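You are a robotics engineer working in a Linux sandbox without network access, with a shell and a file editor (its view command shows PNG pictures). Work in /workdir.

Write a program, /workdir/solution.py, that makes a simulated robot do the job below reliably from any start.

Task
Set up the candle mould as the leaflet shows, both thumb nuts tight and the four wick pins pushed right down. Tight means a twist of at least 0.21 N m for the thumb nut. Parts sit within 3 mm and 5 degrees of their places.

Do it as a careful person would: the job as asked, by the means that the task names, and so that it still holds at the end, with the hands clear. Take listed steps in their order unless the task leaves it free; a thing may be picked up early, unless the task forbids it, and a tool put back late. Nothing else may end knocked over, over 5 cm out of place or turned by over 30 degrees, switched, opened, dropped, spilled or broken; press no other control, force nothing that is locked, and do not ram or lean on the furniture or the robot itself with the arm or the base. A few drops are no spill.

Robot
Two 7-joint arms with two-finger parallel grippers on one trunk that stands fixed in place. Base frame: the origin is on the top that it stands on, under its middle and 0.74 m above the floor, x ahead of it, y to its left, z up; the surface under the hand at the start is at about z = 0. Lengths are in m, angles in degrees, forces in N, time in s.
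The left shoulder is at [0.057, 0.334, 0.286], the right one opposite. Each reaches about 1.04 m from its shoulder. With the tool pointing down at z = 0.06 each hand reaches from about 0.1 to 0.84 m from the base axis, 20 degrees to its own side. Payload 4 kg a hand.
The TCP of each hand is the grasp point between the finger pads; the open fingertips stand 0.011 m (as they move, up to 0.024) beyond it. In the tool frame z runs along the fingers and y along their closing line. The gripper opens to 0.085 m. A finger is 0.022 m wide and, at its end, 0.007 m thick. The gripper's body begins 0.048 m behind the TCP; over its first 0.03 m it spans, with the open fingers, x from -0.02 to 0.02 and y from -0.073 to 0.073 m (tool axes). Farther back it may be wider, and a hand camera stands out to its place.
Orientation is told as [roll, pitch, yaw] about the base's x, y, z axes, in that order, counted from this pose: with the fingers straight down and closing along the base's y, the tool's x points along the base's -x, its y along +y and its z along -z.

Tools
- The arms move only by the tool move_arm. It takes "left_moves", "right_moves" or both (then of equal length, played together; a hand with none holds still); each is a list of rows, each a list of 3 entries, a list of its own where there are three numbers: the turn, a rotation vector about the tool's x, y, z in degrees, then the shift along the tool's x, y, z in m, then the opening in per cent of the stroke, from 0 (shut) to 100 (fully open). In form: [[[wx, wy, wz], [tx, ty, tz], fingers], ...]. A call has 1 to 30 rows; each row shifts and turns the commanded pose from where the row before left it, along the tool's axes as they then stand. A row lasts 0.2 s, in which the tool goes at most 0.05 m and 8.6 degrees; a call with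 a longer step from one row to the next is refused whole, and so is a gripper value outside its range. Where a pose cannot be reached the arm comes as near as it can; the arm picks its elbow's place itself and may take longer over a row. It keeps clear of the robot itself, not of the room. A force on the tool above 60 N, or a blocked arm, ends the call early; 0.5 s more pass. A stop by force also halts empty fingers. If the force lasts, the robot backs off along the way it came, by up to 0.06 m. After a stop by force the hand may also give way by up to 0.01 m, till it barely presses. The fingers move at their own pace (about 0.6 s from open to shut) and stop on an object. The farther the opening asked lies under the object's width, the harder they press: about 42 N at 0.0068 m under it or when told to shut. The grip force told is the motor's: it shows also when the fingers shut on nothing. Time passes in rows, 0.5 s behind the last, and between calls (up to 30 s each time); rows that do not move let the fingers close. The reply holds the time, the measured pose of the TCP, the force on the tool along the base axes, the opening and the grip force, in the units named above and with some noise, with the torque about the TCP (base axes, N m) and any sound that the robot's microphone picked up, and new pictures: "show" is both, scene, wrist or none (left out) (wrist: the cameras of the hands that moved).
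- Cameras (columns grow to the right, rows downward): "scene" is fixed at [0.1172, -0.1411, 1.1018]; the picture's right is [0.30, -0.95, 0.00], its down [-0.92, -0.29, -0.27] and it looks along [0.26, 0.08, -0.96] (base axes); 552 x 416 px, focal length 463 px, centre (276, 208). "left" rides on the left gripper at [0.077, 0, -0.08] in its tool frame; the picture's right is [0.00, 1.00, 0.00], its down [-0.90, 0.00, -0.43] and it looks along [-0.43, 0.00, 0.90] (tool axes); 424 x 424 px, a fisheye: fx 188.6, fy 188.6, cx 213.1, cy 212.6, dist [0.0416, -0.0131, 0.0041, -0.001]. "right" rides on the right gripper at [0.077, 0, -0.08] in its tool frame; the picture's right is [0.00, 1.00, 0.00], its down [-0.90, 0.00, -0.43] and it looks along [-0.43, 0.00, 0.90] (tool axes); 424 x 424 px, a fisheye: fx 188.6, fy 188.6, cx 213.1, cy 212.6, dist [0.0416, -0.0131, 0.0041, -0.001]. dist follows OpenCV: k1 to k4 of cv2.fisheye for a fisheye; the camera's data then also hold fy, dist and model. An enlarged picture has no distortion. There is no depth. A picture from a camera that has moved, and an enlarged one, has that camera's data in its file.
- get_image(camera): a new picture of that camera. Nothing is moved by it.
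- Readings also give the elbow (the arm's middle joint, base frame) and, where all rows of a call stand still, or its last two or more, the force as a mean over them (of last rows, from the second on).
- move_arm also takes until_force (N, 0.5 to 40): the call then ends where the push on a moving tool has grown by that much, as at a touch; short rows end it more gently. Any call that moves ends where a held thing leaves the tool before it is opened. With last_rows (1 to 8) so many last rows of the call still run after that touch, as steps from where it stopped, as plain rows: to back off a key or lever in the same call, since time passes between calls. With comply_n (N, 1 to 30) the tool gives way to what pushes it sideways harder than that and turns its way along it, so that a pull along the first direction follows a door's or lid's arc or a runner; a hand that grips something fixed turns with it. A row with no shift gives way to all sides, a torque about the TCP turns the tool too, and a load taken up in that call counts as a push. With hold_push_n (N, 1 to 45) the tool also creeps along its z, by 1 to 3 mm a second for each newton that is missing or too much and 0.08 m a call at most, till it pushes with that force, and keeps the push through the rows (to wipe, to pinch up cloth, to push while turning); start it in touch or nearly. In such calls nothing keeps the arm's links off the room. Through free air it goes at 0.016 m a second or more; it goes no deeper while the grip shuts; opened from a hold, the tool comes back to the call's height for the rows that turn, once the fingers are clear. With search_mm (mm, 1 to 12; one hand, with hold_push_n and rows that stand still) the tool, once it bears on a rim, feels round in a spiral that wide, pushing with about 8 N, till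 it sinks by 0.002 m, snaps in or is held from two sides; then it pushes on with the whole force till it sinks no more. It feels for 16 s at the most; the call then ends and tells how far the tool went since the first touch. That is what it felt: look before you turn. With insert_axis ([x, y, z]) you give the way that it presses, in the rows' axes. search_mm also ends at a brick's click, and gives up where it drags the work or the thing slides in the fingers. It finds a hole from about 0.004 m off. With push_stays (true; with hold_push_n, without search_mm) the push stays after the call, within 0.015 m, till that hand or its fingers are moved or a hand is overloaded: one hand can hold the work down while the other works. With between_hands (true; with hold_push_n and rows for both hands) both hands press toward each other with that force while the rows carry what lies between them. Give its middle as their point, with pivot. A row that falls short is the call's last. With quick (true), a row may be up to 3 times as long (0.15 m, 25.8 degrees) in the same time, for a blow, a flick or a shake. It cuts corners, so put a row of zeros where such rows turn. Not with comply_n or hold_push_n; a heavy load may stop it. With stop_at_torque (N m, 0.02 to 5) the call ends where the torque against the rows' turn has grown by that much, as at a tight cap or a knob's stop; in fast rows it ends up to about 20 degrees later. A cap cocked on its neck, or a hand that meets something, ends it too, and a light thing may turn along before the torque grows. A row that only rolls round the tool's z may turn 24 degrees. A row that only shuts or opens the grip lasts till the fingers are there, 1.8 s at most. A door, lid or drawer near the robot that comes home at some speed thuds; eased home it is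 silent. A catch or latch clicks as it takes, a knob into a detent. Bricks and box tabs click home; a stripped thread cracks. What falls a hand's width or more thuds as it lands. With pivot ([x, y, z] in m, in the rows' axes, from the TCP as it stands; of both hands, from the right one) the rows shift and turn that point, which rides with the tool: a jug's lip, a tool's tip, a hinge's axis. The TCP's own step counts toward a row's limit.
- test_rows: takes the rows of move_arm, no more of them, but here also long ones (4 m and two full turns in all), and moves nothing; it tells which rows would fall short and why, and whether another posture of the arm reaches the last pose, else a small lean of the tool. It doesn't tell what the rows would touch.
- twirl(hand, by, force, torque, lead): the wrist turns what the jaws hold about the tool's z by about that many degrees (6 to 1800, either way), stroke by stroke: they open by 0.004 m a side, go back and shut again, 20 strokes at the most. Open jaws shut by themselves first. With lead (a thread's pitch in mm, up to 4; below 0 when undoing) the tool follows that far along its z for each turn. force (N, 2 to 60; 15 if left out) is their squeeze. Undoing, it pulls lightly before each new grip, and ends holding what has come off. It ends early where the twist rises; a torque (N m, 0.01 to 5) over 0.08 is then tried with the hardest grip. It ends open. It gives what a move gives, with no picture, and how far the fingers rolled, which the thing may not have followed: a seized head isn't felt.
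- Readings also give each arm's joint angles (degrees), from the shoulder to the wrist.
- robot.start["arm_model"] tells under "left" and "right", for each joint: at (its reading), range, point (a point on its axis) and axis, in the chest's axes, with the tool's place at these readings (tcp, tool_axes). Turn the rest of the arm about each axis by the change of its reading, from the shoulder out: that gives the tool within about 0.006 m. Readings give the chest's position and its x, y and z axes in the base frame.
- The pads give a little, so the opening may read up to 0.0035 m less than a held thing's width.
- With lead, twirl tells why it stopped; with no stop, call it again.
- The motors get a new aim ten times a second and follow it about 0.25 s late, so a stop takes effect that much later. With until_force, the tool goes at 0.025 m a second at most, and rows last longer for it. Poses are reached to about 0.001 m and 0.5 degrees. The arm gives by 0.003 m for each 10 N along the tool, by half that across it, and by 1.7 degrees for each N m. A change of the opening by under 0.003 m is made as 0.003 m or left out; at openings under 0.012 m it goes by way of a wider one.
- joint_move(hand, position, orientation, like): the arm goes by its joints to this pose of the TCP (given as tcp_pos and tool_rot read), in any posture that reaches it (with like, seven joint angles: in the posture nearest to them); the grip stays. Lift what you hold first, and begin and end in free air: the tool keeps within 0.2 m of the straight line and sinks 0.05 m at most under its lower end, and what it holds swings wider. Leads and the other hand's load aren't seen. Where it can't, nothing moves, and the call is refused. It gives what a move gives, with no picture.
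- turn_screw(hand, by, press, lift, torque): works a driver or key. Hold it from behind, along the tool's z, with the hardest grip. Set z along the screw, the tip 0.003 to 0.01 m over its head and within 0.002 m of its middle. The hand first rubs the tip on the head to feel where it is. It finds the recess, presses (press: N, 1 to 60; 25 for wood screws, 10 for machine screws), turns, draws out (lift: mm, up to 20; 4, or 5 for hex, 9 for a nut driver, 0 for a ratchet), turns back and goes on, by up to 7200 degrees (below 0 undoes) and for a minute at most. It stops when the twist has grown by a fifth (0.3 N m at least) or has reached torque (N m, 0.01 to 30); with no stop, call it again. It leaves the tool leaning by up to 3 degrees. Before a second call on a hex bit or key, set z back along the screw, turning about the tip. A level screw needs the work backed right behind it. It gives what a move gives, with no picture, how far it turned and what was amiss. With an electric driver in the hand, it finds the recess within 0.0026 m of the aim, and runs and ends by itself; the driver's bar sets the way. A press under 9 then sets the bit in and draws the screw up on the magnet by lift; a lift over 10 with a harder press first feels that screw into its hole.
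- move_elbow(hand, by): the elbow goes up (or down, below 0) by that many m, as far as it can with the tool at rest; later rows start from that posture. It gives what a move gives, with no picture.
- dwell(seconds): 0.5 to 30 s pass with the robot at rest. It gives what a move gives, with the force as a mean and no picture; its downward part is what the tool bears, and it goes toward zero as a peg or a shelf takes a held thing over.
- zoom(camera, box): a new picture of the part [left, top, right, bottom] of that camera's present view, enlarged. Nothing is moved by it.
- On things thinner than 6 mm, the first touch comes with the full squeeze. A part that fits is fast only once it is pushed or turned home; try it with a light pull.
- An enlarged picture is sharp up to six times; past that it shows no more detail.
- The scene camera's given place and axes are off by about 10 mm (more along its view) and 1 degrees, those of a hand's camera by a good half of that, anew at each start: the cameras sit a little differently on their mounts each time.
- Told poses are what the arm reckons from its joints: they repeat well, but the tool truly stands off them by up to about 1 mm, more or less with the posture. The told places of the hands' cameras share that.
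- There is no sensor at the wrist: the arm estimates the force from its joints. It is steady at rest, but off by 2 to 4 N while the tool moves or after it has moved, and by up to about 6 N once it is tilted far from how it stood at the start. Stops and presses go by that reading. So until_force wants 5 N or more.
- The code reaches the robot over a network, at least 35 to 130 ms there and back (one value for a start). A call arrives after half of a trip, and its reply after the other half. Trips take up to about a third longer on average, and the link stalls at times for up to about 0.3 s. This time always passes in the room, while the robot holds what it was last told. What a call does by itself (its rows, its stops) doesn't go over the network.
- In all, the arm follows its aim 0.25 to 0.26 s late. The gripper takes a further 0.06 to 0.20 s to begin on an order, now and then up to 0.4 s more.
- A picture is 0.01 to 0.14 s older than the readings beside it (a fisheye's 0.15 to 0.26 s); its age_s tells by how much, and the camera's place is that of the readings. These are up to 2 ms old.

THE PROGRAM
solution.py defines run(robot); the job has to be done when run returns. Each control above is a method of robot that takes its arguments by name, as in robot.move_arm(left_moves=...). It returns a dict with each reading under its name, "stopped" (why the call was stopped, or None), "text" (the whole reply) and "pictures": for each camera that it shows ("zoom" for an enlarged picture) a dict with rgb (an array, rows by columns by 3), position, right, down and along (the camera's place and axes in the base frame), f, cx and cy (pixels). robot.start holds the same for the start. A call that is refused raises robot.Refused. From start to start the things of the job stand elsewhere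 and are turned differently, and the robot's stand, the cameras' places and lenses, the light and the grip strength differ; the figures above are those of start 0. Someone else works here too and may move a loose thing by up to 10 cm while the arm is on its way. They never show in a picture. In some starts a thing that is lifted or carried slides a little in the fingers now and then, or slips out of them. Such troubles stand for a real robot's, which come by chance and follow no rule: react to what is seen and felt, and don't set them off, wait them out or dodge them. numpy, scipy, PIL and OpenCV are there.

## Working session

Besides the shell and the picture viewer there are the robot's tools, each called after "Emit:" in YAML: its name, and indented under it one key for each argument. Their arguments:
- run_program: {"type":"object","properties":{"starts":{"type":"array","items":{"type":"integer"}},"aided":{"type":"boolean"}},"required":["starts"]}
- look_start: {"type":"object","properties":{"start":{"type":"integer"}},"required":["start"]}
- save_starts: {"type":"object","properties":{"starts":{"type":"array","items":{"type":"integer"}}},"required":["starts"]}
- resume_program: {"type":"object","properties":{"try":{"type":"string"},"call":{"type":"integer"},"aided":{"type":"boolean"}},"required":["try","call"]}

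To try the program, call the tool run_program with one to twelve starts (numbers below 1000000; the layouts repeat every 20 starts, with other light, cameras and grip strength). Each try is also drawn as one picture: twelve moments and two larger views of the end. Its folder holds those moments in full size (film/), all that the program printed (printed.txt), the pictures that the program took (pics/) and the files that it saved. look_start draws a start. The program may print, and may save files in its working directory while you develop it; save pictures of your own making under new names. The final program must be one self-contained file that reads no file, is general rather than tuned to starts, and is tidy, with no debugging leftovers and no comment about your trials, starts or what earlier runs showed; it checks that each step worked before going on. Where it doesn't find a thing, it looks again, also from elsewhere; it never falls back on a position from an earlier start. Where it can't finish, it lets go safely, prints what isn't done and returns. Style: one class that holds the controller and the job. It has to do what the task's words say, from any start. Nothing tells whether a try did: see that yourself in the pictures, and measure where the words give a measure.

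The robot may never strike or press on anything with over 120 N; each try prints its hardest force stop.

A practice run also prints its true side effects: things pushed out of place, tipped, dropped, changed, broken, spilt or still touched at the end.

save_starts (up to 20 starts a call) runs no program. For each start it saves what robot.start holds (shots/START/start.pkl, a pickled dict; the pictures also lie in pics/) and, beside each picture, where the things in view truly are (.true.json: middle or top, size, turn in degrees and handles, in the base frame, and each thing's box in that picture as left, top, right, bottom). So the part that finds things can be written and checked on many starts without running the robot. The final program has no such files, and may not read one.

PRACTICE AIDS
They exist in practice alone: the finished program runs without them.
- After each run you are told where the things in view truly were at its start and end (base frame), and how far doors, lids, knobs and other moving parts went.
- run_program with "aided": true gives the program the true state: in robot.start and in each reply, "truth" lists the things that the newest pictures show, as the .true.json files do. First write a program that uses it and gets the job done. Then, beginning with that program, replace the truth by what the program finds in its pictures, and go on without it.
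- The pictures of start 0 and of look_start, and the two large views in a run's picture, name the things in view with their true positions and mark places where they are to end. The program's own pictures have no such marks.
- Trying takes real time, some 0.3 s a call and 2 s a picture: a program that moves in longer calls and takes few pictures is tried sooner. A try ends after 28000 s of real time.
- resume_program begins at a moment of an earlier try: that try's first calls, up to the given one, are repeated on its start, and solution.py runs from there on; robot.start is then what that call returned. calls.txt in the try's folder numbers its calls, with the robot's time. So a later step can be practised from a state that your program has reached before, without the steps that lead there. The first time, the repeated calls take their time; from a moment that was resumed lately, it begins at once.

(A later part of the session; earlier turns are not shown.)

```bash
cd /workdir; cat src/d_job.py
```

```text
    def locate(self, arm, thing, span):
        """Measures a loose thing within span (mm) of where it was; tells whether it is there."""
        form, long = SHAPES[thing.kind], thing.kind in LONG
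        points, pivot = body_points(form, thing.pose), thing.pose if long else hub(thing)
        reach = 0.025 if is_racked(thing) else 0.2
        views = [self.zoom(arm, points[norm(points - pivot[:3, 3], axis=1) < reach], span * MM)]
        if long:
            views += [self.zoom(arm, apply(thing.pose, np.array([(0, 0, 0.01), (x, 0, 0.01)])), 0.03)
                      for x in (-0.12, 0.12)]
            sigmas, spans = (5, 5, 5, 3 if thing.kind == 'plate' else 0.5, 1, 3), (span, span, span, 0, 0, span / 5)
        else:
            sigmas = (5, 5, *np.minimum(leeway(thing), (1.5, 2, 2, 8)))
            spans = (span, span, 0, 0, 0, sigmas[5] / 2)
        # A long part looks much the same when it has been shifted by one hole.
        starts = [pivot] + [pivot @ shift(way * (CELLS[1] - CELLS[0]) * MM) for way in (-1, 1)] * long
        with self.leaving_out([thing]):
            found, *others = [measure(views, [(form, inv(pivot) @ thing.pose)], start, sigmas, spans, self.scene())
                              for start in starts]
        if found.match < max([0.5] + [other.match for other in others]) or found.count < 15:
            return False
        if is_racked(thing):
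            thing.pose = shift(*found.pose[:2, 3], thing.pose[2, 3]) @ spin(heading(thing.pose))
        else:
            pose = found.pose @ inv(pivot) @ thing.pose
            thing.pose = pose if thing.kind == 'pin' else above_table(thing.kind, pose)
        return True

    def locate_base(self, arm, spots):
        """Measures the mould, with closer looks at the spots (its own mm)."""
        screens = bodies(self.loose)
        if arm.held:
            screens.append((SHAPES[arm.held.kind], self.tool(arm) @ arm.held.in_hand))
        views = [self.zoom(arm, corners(SHAPES['base'], self.base), 0.005)]
        views += [self.zoom(arm, apply(self.base, np.array(spot) * MM), 0.035) for spot in spots]
        level = shift(*self.base[:2, 3]) @ spin(heading(self.base))
        found = max((measure(views, parts, level, (5, 5, 0.3, 0.002, 0.002, 2), spans, screens)
                     for parts in self.stages() for spans in ((7, 7, 0, 0, 0, 1.5), None)), key=lambda fitted: fitted.match)
        if found.match < 0.33 or found.count < 60:
            self.lost.append(('base', self.base))
            raise Trouble('the mould is not where it was')
        self.base = found.pose

    def look_in_hand(self, arm):
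        """Measures how the held part sits between the fingers, searching ever wider; tells if it was made out."""
        thing, tool = arm.held, self.tool(arm)
        form, pose = SHAPES[thing.kind], tool @ thing.in_hand
        points = body_points(form, pose)
        if thing.kind in LONG:
            points = points[apply(inv(tool), points)[:, 0] > -0.06]
        views = [self.zoom(arm, points, 0.008)]
        pivot = tool @ shift(z=(fingertip(thing.width) - 8) * MM)
        sigmas, searches = (3, 0.3, 3, 0.5, 3, 0.4), (None, (3, 0, 4, 0, 3, 0), (8, 0, 14, 0, 14, 0))
        if thing.kind == 'pin':
            pivot, sigmas, searches = pose @ shift(z=PIN_HEAD), (0.1, 0.3, 3, 0.7, 0.01, 0.01), [(0, 0, 6, 1.5, 0, 0)]
        best = Bag(pose=pivot, match=0.35)
        for spans in searches:
            found = measure(views, [(form, inv(pivot) @ pose)], pivot, sigmas, spans, self.scene())
            if found.match > best.match + 0.1 and found.count > 25:
                best = found
            if best.match > 0.75:
                break
        thing.in_hand = inv(tool) @ best.pose @ inv(pivot) @ pose
        return best.match > 0.5 or thing.kind == 'pin'

    def look_at_tip(self, arm, pose):
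        """Measures how a held pin has swung between the pads, from near this pose and against three backgrounds."""
        head, views = arm.held.in_hand @ shift(z=PIN_HEAD), []
        for side in (-0.01, 0.01, 0):
            self.move(arm, pose @ shift(y=side), step=0.02)
            views.append(self.zoom(arm, apply(self.tool(arm), arm.held.in_hand[:3, 3]), 0.042))
        arm.held.in_hand = head @ spin(0, pin_swing(views, head)) @ shift(z=-PIN_HEAD)

    def inspect(self, arm, kind, seat):
        """The pose of a part that has been let go at its seat, though perhaps not yet right down."""
        form, proud = SHAPES[kind], PROUD.get(kind, 0)
        pose = shift(z=proud * MM) @ self.base @ seat
        points = body_points(form, pose)
        views = [self.zoom(arm, points[points[:, 2] > points[:, 2].max() - 0.03], 0.008 + proud * MM)]
        found = measure(views, [(form, np.eye(4))], pose, (1.5, 1.5, 1 + proud, 0.3, 0.3, 0.2),
                        (2, 2, 1.4 * proud, 0, 0, 0), self.scene())
        return found.pose if found.match > 0.5 else None

    # ------------------------------------------------------------ survey

    def chart(self, arm):
        tiles = [self.view(arm, [left, top, left + 140, top + 140]) for top in (25, 135) for left in (20, 142, 264)]
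        limbs = []
        for other in self.arms:
            pose, points, _ = self.forward(other, self.joints(other))
            chain = [points[1] * (1, 1, 0), points[1], points[3], apply(pose, (0, 0, -WRIST))]
            chain += [pose[:3, 3]] * (other is not arm)
            limbs += [point for ends in zip(chain, chain[1:]) for point in np.linspace(*ends, 12)]
        return make_chart(self.view(arm), tiles, limbs)

    def tour(self, charts, stations):
        """Adds a chart from high above each station, or from as near as the arm gets, and yields after each."""
        for side, ahead, left in stations:
            arm, wanted = self.arms[side < 0], at_height(self.bench @ shift(ahead, left), 0.42)
            way = self.home(arm)[:3, 3] - wanted[:3, 3]
            poses = (shift(*(way * part)) @ wanted @ spin(yaw * side) @ DOWN
                     for part, yaw in product(np.arange(0, 1, 0.1), (45, 90, 0, 135, -45)))
            pose = next((pose for pose in poses if self.posture(arm, pose) is not None), None)
            if pose is not None and not arm.held and all(apart(pose, chart.whole.tool) > 0.06 for chart in charts):
                with suppress(Trouble):
                    self.travel(arm, pose)
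                    self.fingers(arm, 85)
                    charts.append(self.chart(arm))
                    yield

    @staticmethod
    def home(arm):
        return shift(0.25, 0.19 * arm.side, 0.42) @ spin(0, -10) @ DOWN

    def first_look(self):
        """Raises both hands, calibrates their cameras and finds how the bench lies before the robot."""
        for arm in self.arms:
            self.move(arm, self.home(arm), rest=0)
        for arm in self.arms:
            for yaw in (0, 40, 80):
                self.swing(arm, self.home(arm) @ spin(-yaw * arm.side))
                if self.calibrate(arm):
                    break
        charts = [self.chart(arm) for arm in self.arms]
        for kind, behind in (('bar', 0.0), ('base', 0.1)):
            for thing in find_things(charts, kind, 1):
                self.bench = shift(*thing.pose[:2, 3]) @ spin(heading(thing.pose) % 180 - 90) @ shift(behind)
                self.wall = self.bench @ shift(x=0.17)
                return charts
        self.bench = shift(x=0.3)
        return charts

    def missing(self, kind):
        """How many parts of this kind are neither on the mould nor known to lie loose."""
        kinds = [other for other, _ in self.built] + [self.placed] + [thing.kind for thing in self.loose]
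        return len(SEATS[kind].places) - kinds.count(kind)

    def survey(self):
        """Looks from one place after another till the mould and all its parts are found, and maps the rest."""
        charts = self.first_look()
        for _ in self.tour(charts, STATIONS):
            if len(charts) > 3 and (self.base is not None or self.find_base(charts)):
                self.take_stock(charts)
                for kind in filter(self.missing, SEATS) if len(charts) > 4 else ():
                    if kind not in LONG and self.examine(kind, self.suspects(charts, kind, True), 20):
                        self.take_stock(charts)
                if not any(map(self.missing, SEATS)):
                    break
        if self.base is None:
            raise Trouble('the base is not to be seen')

    def find_base(self, charts):
        bases = find_things(charts, 'base', 1)
        if self.built:
            bases = [confirm(charts, Bag(kind='base', pose=pose, contrast=1), parts, ()) for parts in self.stages()
                     for pose in [self.base] + [base.pose @ spin(yaw) for base in bases for yaw in (0, 180)]]
            bases = [base for base in bases if base.match > 0.45]
        if bases:
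            pose = max(bases, key=lambda base: base.match).pose
            self.base = pose @ spin(180 * (self.base is not None and pose[:3, 0] @ self.base[:3, 0] < 0))
        return bool(bases)

    def find_missing(self, charts, kind):
        built = [Bag(kind=other, pose=self.base @ seat_pose(other, place)) for other, place in self.built]
        self.loose += find_things(charts, kind, self.missing(kind), [Bag(kind='base', pose=self.base)] + built + self.loose)

    def outlines(self):
        leaflet = [] if self.leaflet is None else [(LEAFLET, self.leaflet)]
        return [body_points(form, pose) for form, pose in self.scene() + leaflet] + self.stand()

    def take_stock(self, charts):
        """Finds the parts as they are laid out, the furniture, and what else stands on the table."""
        for kind in filter(self.missing, list(LOOKS)[1:]):
            self.find_missing(charts, kind)
        pins = [thing for thing in self.loose if thing.kind == 'pin']
        pins = [pin for pin in pins if in_rack(pin, pins)]
        if self.leaflet is None and len(pins) > 1:
            self.leaflet, self.wall = find_furniture(charts, pins)
            self.bench[:3, :3] = self.wall[:3, :3]
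        self.rests = [thing.pose for thing in self.loose if thing.kind in LONG]
        self.clutter, self.table = clutter_heights(charts, self.outlines())
        for thing in [Bag(kind='base', pose=self.base)] + self.loose:
            radius, top = STANDS.get(thing.kind, (0.17 if thing.kind == 'base' else 0.05, 1))
            self.table |= around(thing.pose, radius)
            np.minimum(self.clutter, top, out=self.clutter, where=around(thing.pose, radius))

    def suspects(self, charts, kind, anywhere):
        """Spots that may hold a missing part, told by its shape or colour or as new; as a rule on bare table only."""
        least = (0.25 if anywhere else 0.5) * LOOKS[kind].full
        spots = [thing.pose for thing in round_candidates(charts, kind) if thing.contrast > least]
        if kind != 'pin':
            blobs = (clutter_heights(charts, self.outlines())[0] > 0) & (widen(self.clutter, 6) == 0)
            spots += blob_places(charts, kind, blobs)
        elif self.built:
            bearing, shaft = np.maximum(self.height_map(), self.clutter) + 0.015, np.linspace((0, 0, -PIN_HEAD), 0, 40)
            spots = [head for head in fallen_pins(charts, self.outlines()) if not is_clear(bearing, apply(head, shaft))] + spots
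        else:
            pins = [hub(thing) @ frame(self.bench[:3, :3]) for thing in self.loose if thing.kind == kind]
            spots = [pin @ shift(y=side * 0.039) for pin in pins for side in (-1, 1)] + spots
        bare = widen(np.uint8(self.table), -20)
        areas = [bare] + [widen(bare, 80) - bare] * anywhere
        return [spot for area in areas for spot in spots if area[tuple(map_cells(spot[:3, 3]))]]

    def make_out(self, kind, spot, floor):
        """The part that is at this spot, or None; a doubtful one is looked at from three sides."""
        screens = [(form, pose) for form, pose in self.scene() if form is not SHAPES['base']]
        if lean(spot) > 1:
            views, thing = [], Bag(kind=kind, pose=spot @ shift(z=-PIN_HEAD), askew=True)
        else:
            views = [self.zoom(self.go_over(spot), spot[:3, 3], 0.07 if kind == 'tube' else 0.055)]
            thing = identify(views[0], kind, spot[:3, 3], floor, screens)
        # Any two straight edges may pass for a lying tube.
        if thing and (thing.askew or kind == 'tube' and lean(thing.pose) > 20):
            points = body_points(SHAPES[kind], thing.pose)
            while len(views) < 3:
                views.append(self.zoom(self.go_over(shift(*points.mean(0)), views), points, 0.025))
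            return thing if triangulate(views, thing, screens) else None
        return thing

    def examine(self, kind, spots, steepest=180):
        """Looks closely at a few of the spots for missing parts, and notes those that lean no more than this."""
        heights, looks, before = self.height_map(), 0, len(self.loose)
        taken = [hub(Bag(kind=kind, pose=pose)) for form, pose in self.scene() if form is SHAPES[kind]]
        for spot in spots:
            if looks == 3 or not self.missing(kind):
                break
            tried = taken + [old for other, old in self.looked_at if other == kind]
            buried = heights[tuple(map_cells(spot[:3, 3]))] > (0.18 if kind == 'pin' else 0.15)
            if buried or any(apart(spot, pose) < 0.016 for pose in tried):
                continue
            self.looked_at.append((kind, spot))
            with suppress(Trouble):
                thing = self.make_out(kind, spot, np.median(heights[around(spot, 0.012)]))
                looks += 1
                if thing and lean(thing.pose) <= steepest and all(norm((hub(thing) - pose)[:3, 3]) > 0.011 for pose in taken):
                    self.loose.append(thing)
                    taken.append(hub(thing))
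                    self.clutter[around(hub(thing), 0.025)] = 0
        return len(self.loose) > before

    def seek(self, kind, near):
        """Looks for the mould or for a missing part, first where it was last and then ever farther off."""
        charts, self.looked_at = [], []
        if kind not in (*LONG, 'base') and self.examine(kind, [near]):
            return
        stations = sorted(STATIONS, key=lambda station: apart(self.bench @ shift(*station[1:]), near))
        stack = [body_points(form, self.base @ place) for form, place in self.assembly()[1:]]
        for _ in self.tour(charts, stations):
            del charts[:-6]
            if kind in LONG:
                charts[-1].seen &= past_outlines(charts[-1], stack)
            if len(charts) > 1:
                if kind in LONG:
                    self.find_missing(charts, kind)
                    for thing in [thing for thing in self.loose if thing.kind == kind]:
                        self.locate(self.go_over(thing.pose), thing, 12)
                elif kind != 'base':
                    spots = self.suspects(charts, kind, len(charts) > 4)
< truncated lines 259-488 >
...ef offsets(self, arm, pose):
        """How far the held part's mouths are from where this pose would put them (mm)."""
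        points = mouths(arm.held.kind)
        return (apply(self.tool(arm) @ arm.held.in_hand, points) - apply(pose, points)) / MM

    def release(self, arm):
        thing, arm.held = arm.held, None
        self.fingers(arm, thing.width + 2 * FINGER_ROOM - 2)

    def set_down(self, arm, spot, bare=False):
        """Puts the held part down in this pose, if asked only on bare table, and withdraws the hand."""
        thing, planned = arm.held, inv(arm.plan.grasp)
        tool = spot @ arm.plan.grasp
        self.travel(arm, self.hover(tool, tool[2, 3] - underside(thing.kind, spot)))
        self.look_in_hand(arm)
        if not self.has_room(arm, spot):
            thing.in_hand = shift(*hub(Bag(kind=thing.kind, pose=thing.in_hand))[:3, 3]) \
                @ inv(hub(Bag(kind=thing.kind, pose=planned))) @ planned
        self.feel(arm, self.holding(arm, spot, 8), step=0.01)
        if all(self.feel(arm, self.holding(arm, spot, -4), force, 0.003) > 9 for force in (6, 10)) and bare:
            self.clutter[around(spot, 0.02)] = 0.02
            raise Trouble(f'the {thing.kind} meets something on the table')
        thing.pose = shift(*self.offsets(arm, spot).mean(0)[:2] * MM) @ spot
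        thing.askew = thing.askew and underside(thing.kind, spot) > 0.002
        self.release(arm)
        self.loose.append(thing)
        self.rise(arm)

    def take(self, kind, seat):
        """Gets a part of this kind into a grip that can seat it; returns the arm that holds it."""
        arm = self.busy_arm()
        if arm:
            plan = arm.plan
            puts = self.reaches(kind, seat, plan.grasp, plan.hold, self.ladders(goal=seat), (0,)) * (plan.spot is None)
            plan.put = min((put for put in puts if put.arm is arm), key=lambda put: put.cost, default=None)
            if plan.put and plan.put.cost < 30:
                return arm
            self.put_back(arm)
        for _ in range(6):
            things = [thing for thing in self.loose if thing.kind == kind]
            if not things:
                self.lost.append((kind, self.base))
                raise Trouble(f'no {kind} is to be seen')
            on_mould = [thing for thing in things if overlaps(thing, Bag(kind='base', pose=self.base))]
            plan = self.choose(on_mould[:1] or things, seat)
            self.carry_out(plan)
            if plan.spot is None:
                return plan.arm
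        raise Trouble(f'the {kind} cannot be gripped for its seat')

    def drag(self, plan):
        """Slides the planned thing along the table; where that leaves it has to be seen."""
        arm, thing = plan.arm, plan.thing
        with self.trying(arm, plan.pick):
            self.fingers(arm, 0)
            self.travel(arm, self.hover(plan.pick.tool))
            point = inv(thing.pose) @ plan.pick.tool
            self.locate(arm, thing, 12)
            touch = frame(plan.pick.tool[:3, :3], (thing.pose @ point)[:3, 3])
            self.feel(arm, touch @ shift(z=-0.02), step=0.01)
            if self.feel(arm, touch @ shift(z=0.005), 6, 0.002) > 11:
                raise Trouble(f'the hand cannot get at the {thing.kind}')
            self.send(arm, [STILL] * 5, hold_push_n=DRAG_PUSH)
            self.move(arm, plan.slide @ self.tool(arm), 0.01, hold_push_n=DRAG_PUSH)
            thing.pose = plan.slide @ thing.pose
            self.lose(thing)

    def carry_out(self, plan):
        """Fetches the planned thing, and sets it down again if it is bound for the table."""
        if plan.hold is None:
            self.drag(plan)
        self.fetch(plan)
        if plan.spot is not None:
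            with self.trying(plan.arm, plan.put):
                self.set_down(plan.arm, plan.spot @ plan.put.turned, bare=True)

    def put_back(self, arm):
        self.set_down(arm, arm.held.pose @ arm.plan.turned)

    def look_ahead(self):
        """Moves parts to open places if the stack that is to grow on the base would shut them in."""
        for thing in [thing for thing in self.loose if thing.kind in ('plate', 'spacer', 'bar', 'nut')]:
            built, self.built = self.built, STEPS[:STEPS.index((thing.kind, SEATS[thing.kind].places[0]))]
            with self.leaving_out([other for other in self.loose if other.kind in dict(self.built)]):
                shut_in, self.built = not self.can_pick(thing, 9), built
            if shut_in and not self.busy_arm():
                plan = (self.plan_by_table(thing, self.base @ seat_pose(thing.kind, 0)) if self.can_pick(thing)
                        else thing.kind in LONG and self.plan_drag(thing))
                if plan:
                    self.carry_out(plan)

    # ----------------------------------------------------------- fitting

    def aim(self, arm, seat):
        """Brings the held part over its seat and measures both."""
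        kind, entry, above = arm.held.kind, SEATS[arm.held.kind].entry, arm.plan.put.above
        if kind in LONG:
            poses = [shift(*(self.base[:3, 1] * side + (0, 0, 0.02))) @ above for side in (-0.1, 0.1)]
            heights, hand = widen(np.maximum(self.height_map(), self.clutter), 14), hand_points(self.width(arm))
            poses = [pose for pose in poses if self.posture(arm, pose) is not None and is_clear(heights, apply(pose, hand))]
            self.travel(arm, min(poses, key=lambda pose: apart(pose, self.tool(arm)), default=above))
            self.check_hold(arm)
            self.locate_base(arm, [(x, 0, 150) for x in RODS])
            self.move(arm, self.holding(arm, self.base @ seat, entry + 30))
        else:
            spots = [seat[:3, 3] / MM + (0, 0, entry)]
            self.travel(arm, above)
            self.check_hold(arm)
            self.locate_base(arm, spots)
            if self.offsets(arm, self.base @ seat)[0, 2] > entry + 60:
                self.feel(arm, self.holding(arm, self.base @ seat, entry + 30), step=0.01)
                self.locate_base(arm, spots)

    def line_up(self, arm, goal, height):
        """Holds the part just above its way in, as exactly as the arm can."""
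        if arm.held.kind == 'pin':
            self.look_at_tip(arm, self.holding(arm, goal, height + 42))
        if not self.has_room(arm, goal):
            raise Trouble(f'the {arm.held.kind} has turned too far in the fingers')
        self.feel(arm, self.holding(arm, goal, height + 5))
        self.look_in_hand(arm)
        for _ in range(4):
            self.feel(arm, self.holding(arm, goal, height))
            if norm(self.offsets(arm, goal)[:, :2], axis=1).max() < 0.5:
                return

    def engage(self, arm, seat):
        """Starts the held part on its seat, shifting it after each miss; returns the pose that let it in."""
        kind, goal = arm.held.kind, self.base @ seat
        entry, play, probe = SEATS[kind].entry, SEATS[kind].play, SEATS[kind].probe
        errors = np.random.default_rng().standard_t(5, (400, 3)) * SEATS[kind].scatter
        guesses = [goal @ shift(x * MM, y * MM) @ spin(yaw) for x, y, yaw in errors]
        places = np.array([apply(guess, mouths(kind))[:, :2] for guess in guesses])
        belief = np.ones(len(guesses))

        def chance(tried):
            return (1 + np.tanh((play - norm(places - tried, axis=2) / MM) / 0.6)) / 2

        for _ in range(9):
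            self.line_up(arm, goal, entry + 3)
            tried = chance(apply(self.tool(arm) @ arm.held.in_hand, mouths(kind))[:, :2])
            for force in (7,) if kind in LONG else (7, 11):
                if self.feel(arm, self.holding(arm, goal, entry - probe), force, 0.003) < 1.5:
                    break
            self.look_in_hand(arm)
            depths = entry - self.offsets(arm, goal)[:, 2]
            inside = depths > probe - 2.5
            if inside.all():
                return goal
            belief *= np.where(inside, tried, 1 - tried).prod(1) + 0.01
            goal = guesses[np.argmax([belief @ chance(place).prod(1) for place in places])]
            self.move(arm, shift(z=(depths.max() + 6) * MM) @ self.tool(arm), step=0.005, rest=0)
        raise Trouble(f'the {kind} does not go in')

    def lower(self, arm, goal, height):
        """Slides the engaged part down till it rests within height (mm) of the goal, working it if it sticks."""
        kind = arm.held.kind
        for attempt in range(4):
            if attempt > 1:
                path = [(0, 0, 0)] + [(np.cos(k) * attempt / 2, np.sin(k) * attempt / 2, -3) for k in range(8)] + [(0, 0, -3)]
                self.send(arm, [((0, 0, 0), way * MM @ self.tool(arm)[:3, :3]) for way in np.diff(path, axis=0)])
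            self.feel(arm, self.holding(arm, goal, -5), 12 if attempt else 7, 0.004)
            self.look_in_hand(arm)
            heights = self.offsets(arm, goal)[:, 2]
            if heights.max() < height:
                return
            if np.ptp(heights) > 5:
                self.feel(arm, self.holding(arm, goal, heights.max() + 2), 14)
        if self.feel(arm, self.holding(arm, goal, SEATS[kind].entry + 8), 14) > 5:
            self.release(arm)
        raise Trouble(f'the {kind} sticks above its seat')

    def twirl(self, arm, by, torque=NUT_TORQUES[0]):
        """Turns the nut between the fingers; tells whether it withstood the torque from the start."""
        reply = self.call('twirl', hand=arm.name, by=by, force=20, torque=torque, lead=np.sign(by) * THREAD_PITCH)
        arm.opening = self.width(arm)
        return 'torque asked' in reply['text'] and abs(reply['fingers rolled']) < 30

    def tighten(self, arm, seat):
        """Runs the nut that sits on its rod down till it is tight, backing it off if it binds on the way.

        If the fingers slide on a nut that is down, it has had all they can give: less is asked to prove that.
        """
        hold, tight, torques = GRIPS['nut'][0], False, list(NUT_TORQUES)
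        self.fingers(arm, hold.width + 2 * FINGER_ROOM + 2)
        for _ in range(12):
            pose = self.inspect(arm, 'nut', seat)
            if pose is None:
                break
            height = (inv(self.base @ seat) @ pose)[2, 3] / MM
            if tight and height < 2.5:
                return
            goal = shift(*pose[:3, 3]) @ spin(heading(self.tool(arm) @ DOWN)) @ grasp_pose('nut', hold, 0)
            if self.feel(arm, goal) > 3:
                break
            if tight:
                self.twirl(arm, -240)
            torque = torques.pop(0) if height < 1 and len(torques) > 1 else torques[0]
            tight = self.twirl(arm, float(np.clip(360 * (height + 2) / THREAD_PITCH, 360, 1800)), torque)
        raise Trouble('the nut does not get tight')

    def press(self, arm, seat):
        """Presses a pin that stands in the mould right down with the shut fingertips."""
        grasp = grasp_pose('pin', grip(0, SHAPES['pin'].size[2]), 0)
        touch = shift(*(self.base @ seat)[:3, 3]) @ spin(heading(self.tool(arm) @ DOWN)) @ grasp
        self.move(arm, shift(z=0.025) @ touch, step=0.01, rest=0)
        self.fingers(arm, 0)
        self.feel(arm, shift(z=-0.008) @ touch, 15, 0.002)
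        for _ in range(3):
            self.send(arm, [STILL] * 10, hold_push_n=PIN_PUSH)
            if abs(self.tool(arm)[2, 3] - touch[2, 3]) < 2 * MM:
                return
        raise Trouble('the pin does not go right down')

    def put_on(self, kind, seat):
        """Fetches a part and lets go of it on its seat; returns the arm that did."""
        arm = self.take(kind, shift(z=PROUD.get(kind, 0) * MM) @ self.base @ seat)
        seat = seat @ arm.plan.put.turned
        with self.trying(arm, arm.plan.put):
            self.aim(arm, seat)
            self.placed = kind
            goal = self.engage(arm, seat)
        self.lower(arm, self.base @ seat if kind == 'pin' else goal, {'nut': 8.5, 'pin': 12}.get(kind, 3))
        if kind == 'nut':
            arm.held = None
            self.twirl(arm, 360)
        else:
            self.release(arm)
        self.rise(arm)
        return arm

    def install(self, kind, place):
        """Fits one part of this kind at this place along the mould (mm), or finishes what a former try began."""
        seat, arm = seat_pose(kind, place), None
        if self.busy_arm() or not self.placed:
            self.placed = None
            arm = self.put_on(kind, seat)
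        if arm is None or lean(self.tool(arm) @ DOWN) > 25 or self.inspect(arm, kind, seat) is None:
            arm = self.go_over(self.base @ seat)
            self.locate_base(arm, [seat[:3, 3] / MM])
            if self.inspect(arm, kind, seat) is None:
                self.placed = None
                self.lost.append((kind, self.base @ seat))
                raise Trouble(f'the {kind} is not on its seat')
        if kind == 'nut':
            self.tighten(arm, seat)
        elif kind == 'pin':
            self.press(arm, seat)
        self.rise(arm)
        self.built.append((kind, place))
        self.placed = None

    # ----------------------------------------------------------- the job

    def persist(self, step, *arguments):
        """Does a step; after a mishap it lifts the hands, seeks what got lost and tries again."""
        for attempt in range(TRIES):
            try:
                for arm in self.arms * (attempt > 0):
                    self.rise(arm)
                while self.lost:
                    kind, near = self.lost.pop()
                    if kind == 'base' or self.missing(kind):
                        self.seek(kind, near)
                return step(*arguments)
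            except Trouble as trouble:
                last = trouble
        raise last

    def withdraw(self):
        """Puts back whatever a hand still holds, or else lowers it till it rests, and turns both arms aside."""
        for arm in self.arms:
            with suppress(Trouble):
                self.rise(arm)
                if arm.held:
                    self.put_back(arm)
            with suppress(Trouble):
                if arm.held:
                    self.feel(arm, at_height(self.tool(arm), 0), step=0.01)
                    self.release(arm)
                    self.rise(arm)
        for arm in self.arms:
            with suppress(Trouble):
                self.park(arm)

    def work(self):
        try:
            self.survey()
            for kind, place in STEPS:
                if (kind, place) == ('tube', CELLS[0]):
                    with suppress(Trouble):
                        self.persist(self.look_ahead)
                self.persist(self.install, kind, place)
        except Exception as trouble:
            left = [kind for kind, _ in STEPS[len(self.built):]]
            print(f'Stopped: {trouble}. Not done:', ', '.join(f'{left.count(kind)} x {kind}' for kind in dict.fromkeys(left)))
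        finally:
            self.withdraw()


def run(robot):
    MouldSetter(robot).work()
```

```bash
cd /workdir; sed -n 255,492p src/d_job.py
```

```text
                    for thing in [thing for thing in self.loose if thing.kind == kind]:
                        self.locate(self.go_over(thing.pose), thing, 12)
                elif kind != 'base':
                    spots = self.suspects(charts, kind, len(charts) > 4)
                    self.examine(kind, sorted(spots, key=lambda spot: apart(spot, near) > 0.3))
                if self.find_base(charts) if kind == 'base' else not self.missing(kind):
                    return

    # ---------------------------------------------------------- planning

    def ladders(self, without=(), goal=None):
        """Maps of the obstacles, ever less grown, each with the cost of needing it."""
        with self.leaving_out(without):
            return [[(widen(heights, margin), cost) for margin, cost in margins]
                    for heights, margins in ((self.height_map(goal), MARGINS), (self.clutter, CLUTTER_MARGINS))]

    def reaches(self, kind, pose, grasp, hold, ladders, rolls):
        """The ways in which the arms can hold a part at this pose; each has a cost."""
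        opened = np.vstack([hand_points(hold.width), hand_points(hold.width + 2 * FINGER_ROOM)])
        middle, ways = shift(z=SHAPES[kind].size[2] / 2 * MM), []
        for yaw, roll in product(range(0, 360, 180 if kind in LONG else 10), both_ways(rolls)):
            turned = spin(yaw) @ middle @ spin(0, 0, roll) @ inv(middle)
            tool = pose @ turned @ grasp
            if not all(is_clear(ladder[-1][0], apply(tool, opened[::9])) for ladder in ladders):
                continue
            above = self.hover(tool, tool[2, 3] - underside(kind, pose))
            postures = [(arm, low, high) for arm in self.arms for low in [self.posture(arm, tool)] if low is not None
                        for high in [self.posture(arm, above)] if high is not None and abs(high - low).max() < 1.5]
            points = apply(tool, opened if postures else opened[:1])
            squeeze = sum(next((cost for grown, cost in ladder if is_clear(grown, points)), np.inf)
                          for ladder in ladders)
            for arm, low, high in postures if squeeze < np.inf else ():
                failures = sum(10 if norm(twist(inv(tool) @ tried)) < 0.4 else 3 for other, tried in self.failed
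                               if arm is other and norm((tool - tried)[:3, 3]) < 0.03)
                ways.append(Bag(arm=arm, turned=turned, tool=tool, above=above, joints=high,
                                cost=squeeze + abs(roll) / 4 + failures + 2 * (abs(low[6]) > 2.6)))
        return ways

    def can_pick(self, thing, limit=np.inf):
        """Tells whether some grip gets at the thing for less than this cost."""
        ladders, kind = self.ladders([thing]), thing.kind
        return any(way.cost < limit for ends in either_end(thing) for hold in GRIPS[kind]
                   for tilt in both_ways(hold.tilts) for way in
                   self.reaches(kind, thing.pose @ ends, grasp_pose(kind, hold, tilt), hold, ladders, hold.rolls))

    def plan(self, things, goal, seating):
        """The best way to bring one of the things to the goal pose, or None."""
        kind, best = things[0].kind, None
        around_goal = self.ladders(things * (len(things) == 1), goal)
        choices = [(thing, ends, ladders) for thing in things for ladders in [self.ladders([thing])]
                   for ends in either_end(thing)]
        holds = [(tilt, hold) for hold in GRIPS[kind] if hold.seats or not seating for tilt in both_ways(hold.tilts)]
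        for tilt, hold in sorted(holds, key=lambda pair: abs(pair[0])):
            if best and best.cost < abs(tilt) / 5 + 2 * (tilt != best.tilt):
                continue
            grasp = grasp_pose(kind, hold, tilt)
            puts = self.reaches(kind, goal, grasp, hold, around_goal, (0,))
            for thing, ends, ladders in choices if puts else ():
                for pick in self.reaches(kind, thing.pose @ ends, grasp, hold, ladders, hold.rolls):
                    arm = pick.arm
                    approach = abs(pick.joints - self.joints(arm)).max() / 3 + 0.7 * arm.parked
                    for put in (put for put in puts if put.arm is arm):
                        cost = abs(tilt) / 5 + pick.cost + put.cost + approach + abs(put.joints - pick.joints).max() / 3
                        cost += abs(put.joints[6]) * (kind == 'nut')
                        if best is None or cost < best.cost:
                            best = Bag(cost=cost, arm=arm, thing=thing, hold=hold, tilt=tilt, grasp=grasp, pick=pick,
                                       turned=ends @ pick.turned, put=put, spot=None if seating else goal)
        return best

    def open_spots(self, kind, rests, near, shun):
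        """Well spread poses on open table for a part: first those nearest to the poses near, but not to the mast."""
        heights = widen(np.maximum(self.height_map(), self.clutter), 26 if kind in LONG else 45)
        for pose, size in [(self.base, (380, 200, 1)), *((pose, (250, 130, 1)) for pose in self.rests),
                           *((hub(thing), (260, 260, 1)) for thing in shun)]:
            raise_map(heights, corners(shape(size), pose), 1)
        spots = [at_height(self.bench @ shift(x, y), 0) @ rest
                 for rest, x, y in product(rests, np.arange(-0.32, 0.1, 0.04), np.arange(-0.5, 0.5, 0.04))]
        spots = [spot for spot in spots for outline in [body_points(SHAPES[kind], spot)[::5]]
                 if outline[:, 0].min() > 0.1 and is_clear(heights, outline * (1, 1, 0))]
        chosen = []
        spots.sort(key=lambda spot: sum(apart(spot, pose) for pose in near) - 4 * min(norm(spot[:2, 3]), 0.24))
        for spot in spots:
            if all(apart(spot, other) > 0.07 or norm(twist(inv(spot) @ other)) > 1 for other in chosen):
                chosen.append(spot)
        return chosen[:70]

    def plan_by_table(self, thing, seat, shun=()):
        """A way to set the thing down where the next grip brings it on toward its seat, or None.

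        A part that cannot be stood up in one go is laid on its side first.
        """
        kind, plans = thing.kind, []
        upright = [spin(yaw) for yaw in (90, 45, 135, 0)] if kind in LONG else [np.eye(4)]
        lying = [] if kind in LONG else [pose for pose in lying_poses(kind, 90) if lean(pose) < 100]
        for rests in [upright] * (kind != 'pin' and lean(thing.pose) < 135) + [lying]:
            for tried, spot in enumerate(self.open_spots(kind, rests, (seat, thing.pose), shun)):
                seating = rests is upright or kind == 'pin'
                with self.leaving_out([thing]):
                    onward = self.plan([Bag(kind=kind, pose=spot)], seat if seating else shift(*spot[:2, 3]), seating)
                plan = onward and onward.pick.cost < 4 and self.plan([thing], spot, False)
                if plan:
                    plan.cost += onward.cost + 5
                    plans.append(plan)
                if len(plans) == 3 or plans and tried > 12:
                    break
            if plans:
                return min(plans, key=lambda plan: plan.cost)
        return None

    def plan_room(self, thing):
        """A way to move the loose neighbour that shuts the thing in, or None."""
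        def distance(other):
            return norm((body_points(SHAPES[other.kind], other.pose) - hub(thing)[:3, 3])[:, :2], axis=1).min()

        for other in sorted((other for other in self.loose if other is not thing and other.kind != 'pin'), key=distance)[:3]:
            with self.leaving_out([other]):
                helps = self.can_pick(thing)
            plan = helps and self.plan_by_table(other, self.base @ seat_pose(other.kind, 0), [thing])
            if plan:
                return plan
        return None

    def plan_drag(self, thing):
        """A way to slide a long thing lengthwise into the open under the shut fingertips, or None."""
        kind, (along, across, hold), ladders = thing.kind, DRAGS[thing.kind], self.ladders([thing])
        heights, hand = np.maximum(ladders[0][-1][0], ladders[1][-2][0]), hand_points(0)
        cores, part_cores = widen(heights, -6), widen(ladders[0][-1][0], -8) - 0.006
        outline = body_points(SHAPES[kind], thing.pose) + (0, 0, 0.003)
        flat = shift(*thing.pose[:2, 3]) @ spin(heading(thing.pose))
        # The hand sinks as the thing comes off what it leans on, or if it slides off the thing.
        sinking = np.outer(hand[:, 2] < -0.03, (0, 0, outline[:, 2].max()))
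        picks = [pick for x, y, tilt in product(*map(both_ways, (along, across, hold.tilts))) for pick in self.reaches(
            'pin', thing.pose @ shift(x * MM, y * MM), grasp_pose('pin', hold, tilt), hold, ladders, (0,))]
        for veer, length in product((0, 180, -15, 15, 165, 195), np.arange(0.08, 0.41, 0.04)) if picks else ():
            way = (flat @ spin(veer))[:3, 0]
            path = [shift(*way * part) for part in np.arange(0, length + MM, 0.01)]
            front = outline[outline @ way > (outline @ way).max() - 0.04]
            with self.leaving_out([thing]):
                helps = all(is_clear(cores, apply(step, front)) and is_clear(part_cores, apply(step, outline))
                            for step in path) and self.can_pick(Bag(kind=kind, pose=path[-3] @ flat), 14)
            ranks = [(pick.cost + lean(inv(thing.pose) @ pick.tool @ DOWN) / 10 - 40 * pick.tool[:3, 3] @ way, pick)
                     for pick in picks * helps]
            for cost, pick in sorted(ranks, key=lambda pair: pair[0]):
                if all(self.posture(pick.arm, step @ pick.tool) is not None
                       and is_clear(heights, apply(step @ pick.tool, hand) - sinking) for step in path[::-2]):
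                    return Bag(cost=cost, arm=pick.arm, thing=thing, hold=None, pick=pick, slide=path[-1])
        return None

    def choose(self, things, seat):
        """The best plan toward the seat: straight there, by way of the table, or by making room first."""
        plans = [self.plan(things, seat, True)]
        for thing in things:
            if not any(plan and plan.cost < 14 + 10 * (plan.spot is not None) for plan in plans):
                plans.append(self.plan_by_table(thing, seat) if self.can_pick(thing) else None)
        for thing in things:
            if not any(plans):
                plans.append(self.plan_room(thing) or thing.kind in LONG and self.plan_drag(thing))
        if not any(plans):
            self.lose(things[0], 'cannot be reached')
        return min(filter(None, plans), key=lambda plan: plan.cost)

    # ---------------------------------------------------------- handling

    def busy_arm(self):
        return next((arm for arm in self.arms if arm.held), None)

    @contextmanager
    def trying(self, arm, way):
        """Makes later plans shun this way of reaching unless what is done with it works."""
        self.failed.append((arm, way.tool))
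        yield
        self.failed.pop()

    def lose(self, thing, why='is not where it was'):
        """Gives up what is known of a loose thing, so that it is sought anew."""
        self.loose = [other for other in self.loose if other is not thing]
        self.lost.append((thing.kind, thing.pose @ shift(z=PIN_HEAD) if thing.kind == 'pin' else hub(thing)))
        raise Trouble(f'the {thing.kind} {why}')

    def close_in(self, plan):
        """Brings the open fingers round the planned thing, measuring it on the way, and grips it."""
        arm, thing, hold = plan.arm, plan.thing, plan.hold
        tips = apply(plan.pick.tool, hand_points(hold.width))[:, 2].min()
        over = max(body_points(SHAPES[thing.kind], thing.pose)[:, 2].max() - tips, 0) + 0.014
        # From high up a finger may hide the thing: only the look from just above it has to succeed.
        self.locate(arm, thing, 12)
        goal = thing.pose @ plan.turned @ plan.grasp
        self.move(arm, at_height(goal, self.tool(arm)[2, 3]), rest=0)
        for _ in range(3):
            short = self.feel(arm, shift(z=over) @ goal, step=0.01)
            if not (self.locate(arm, thing, 5) or self.locate(arm, thing, 14)):
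                self.lose(thing)
            before, goal = goal, thing.pose @ plan.turned @ plan.grasp
            if short > 3 or apart(goal, before) < 0.003:
                break
        if short > 3 or self.feel(arm, goal) > 3:
            raise Trouble(f'the hand cannot get at the {thing.kind}')
        self.fingers(arm, 0)
        if abs(self.width(arm) - hold.width) > min(4, hold.width - 0.8):
            self.fingers(arm, hold.width + 2 * FINGER_ROOM)
            raise Trouble(f'the {thing.kind} is not gripped properly')

    def fetch(self, plan):
        """Picks the planned thing up."""
        arm, thing = plan.arm, plan.thing
        with self.trying(arm, plan.pick):
            self.fingers(arm, plan.hold.width + 2 * FINGER_ROOM)
            self.travel(arm, self.hover(plan.pick.tool))
            self.close_in(plan)
        thing.in_hand, thing.width = inv(plan.grasp), self.width(arm)
        thing.in_hand[::2, 3] = (inv(self.tool(arm)) @ thing.pose @ plan.turned)[::2, 3]
        self.loose = [other for other in self.loose if other is not thing]
        arm.held, arm.plan = thing, plan
        self.rise(arm)
        if thing.kind in LONG:
            self.check_hold(arm)

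    def check_hold(self, arm):
        """Puts the held part back, to be sought anew, if it doesn't sit in the hand anything like as planned."""
        thing = arm.held
        if not self.look_in_hand(arm):
            self.put_back(arm)
            self.lose(thing)

    def holding(self, arm, pose, height=0.0):
        """The tool's pose that holds the part height (mm) above this pose."""
        return shift(z=height * MM) @ pose @ inv(arm.held.in_hand)

    def has_room(self, arm, pose):
        """Tells whether the hand's body stays clear while it holds its part in this pose."""
        points = hand_points(self.width(arm))
        return is_clear(self.height_map(), apply(self.holding(arm, pose), points[points[:, 2] < -0.06]))

    def offsets(self, arm, pose):
        """How far the held part's mouths are from where this pose would put them (mm)."""
        points = mouths(arm.held.kind)
        return (apply(self.tool(arm) @ arm.held.in_hand, points) - apply(pose, points)) / MM
```

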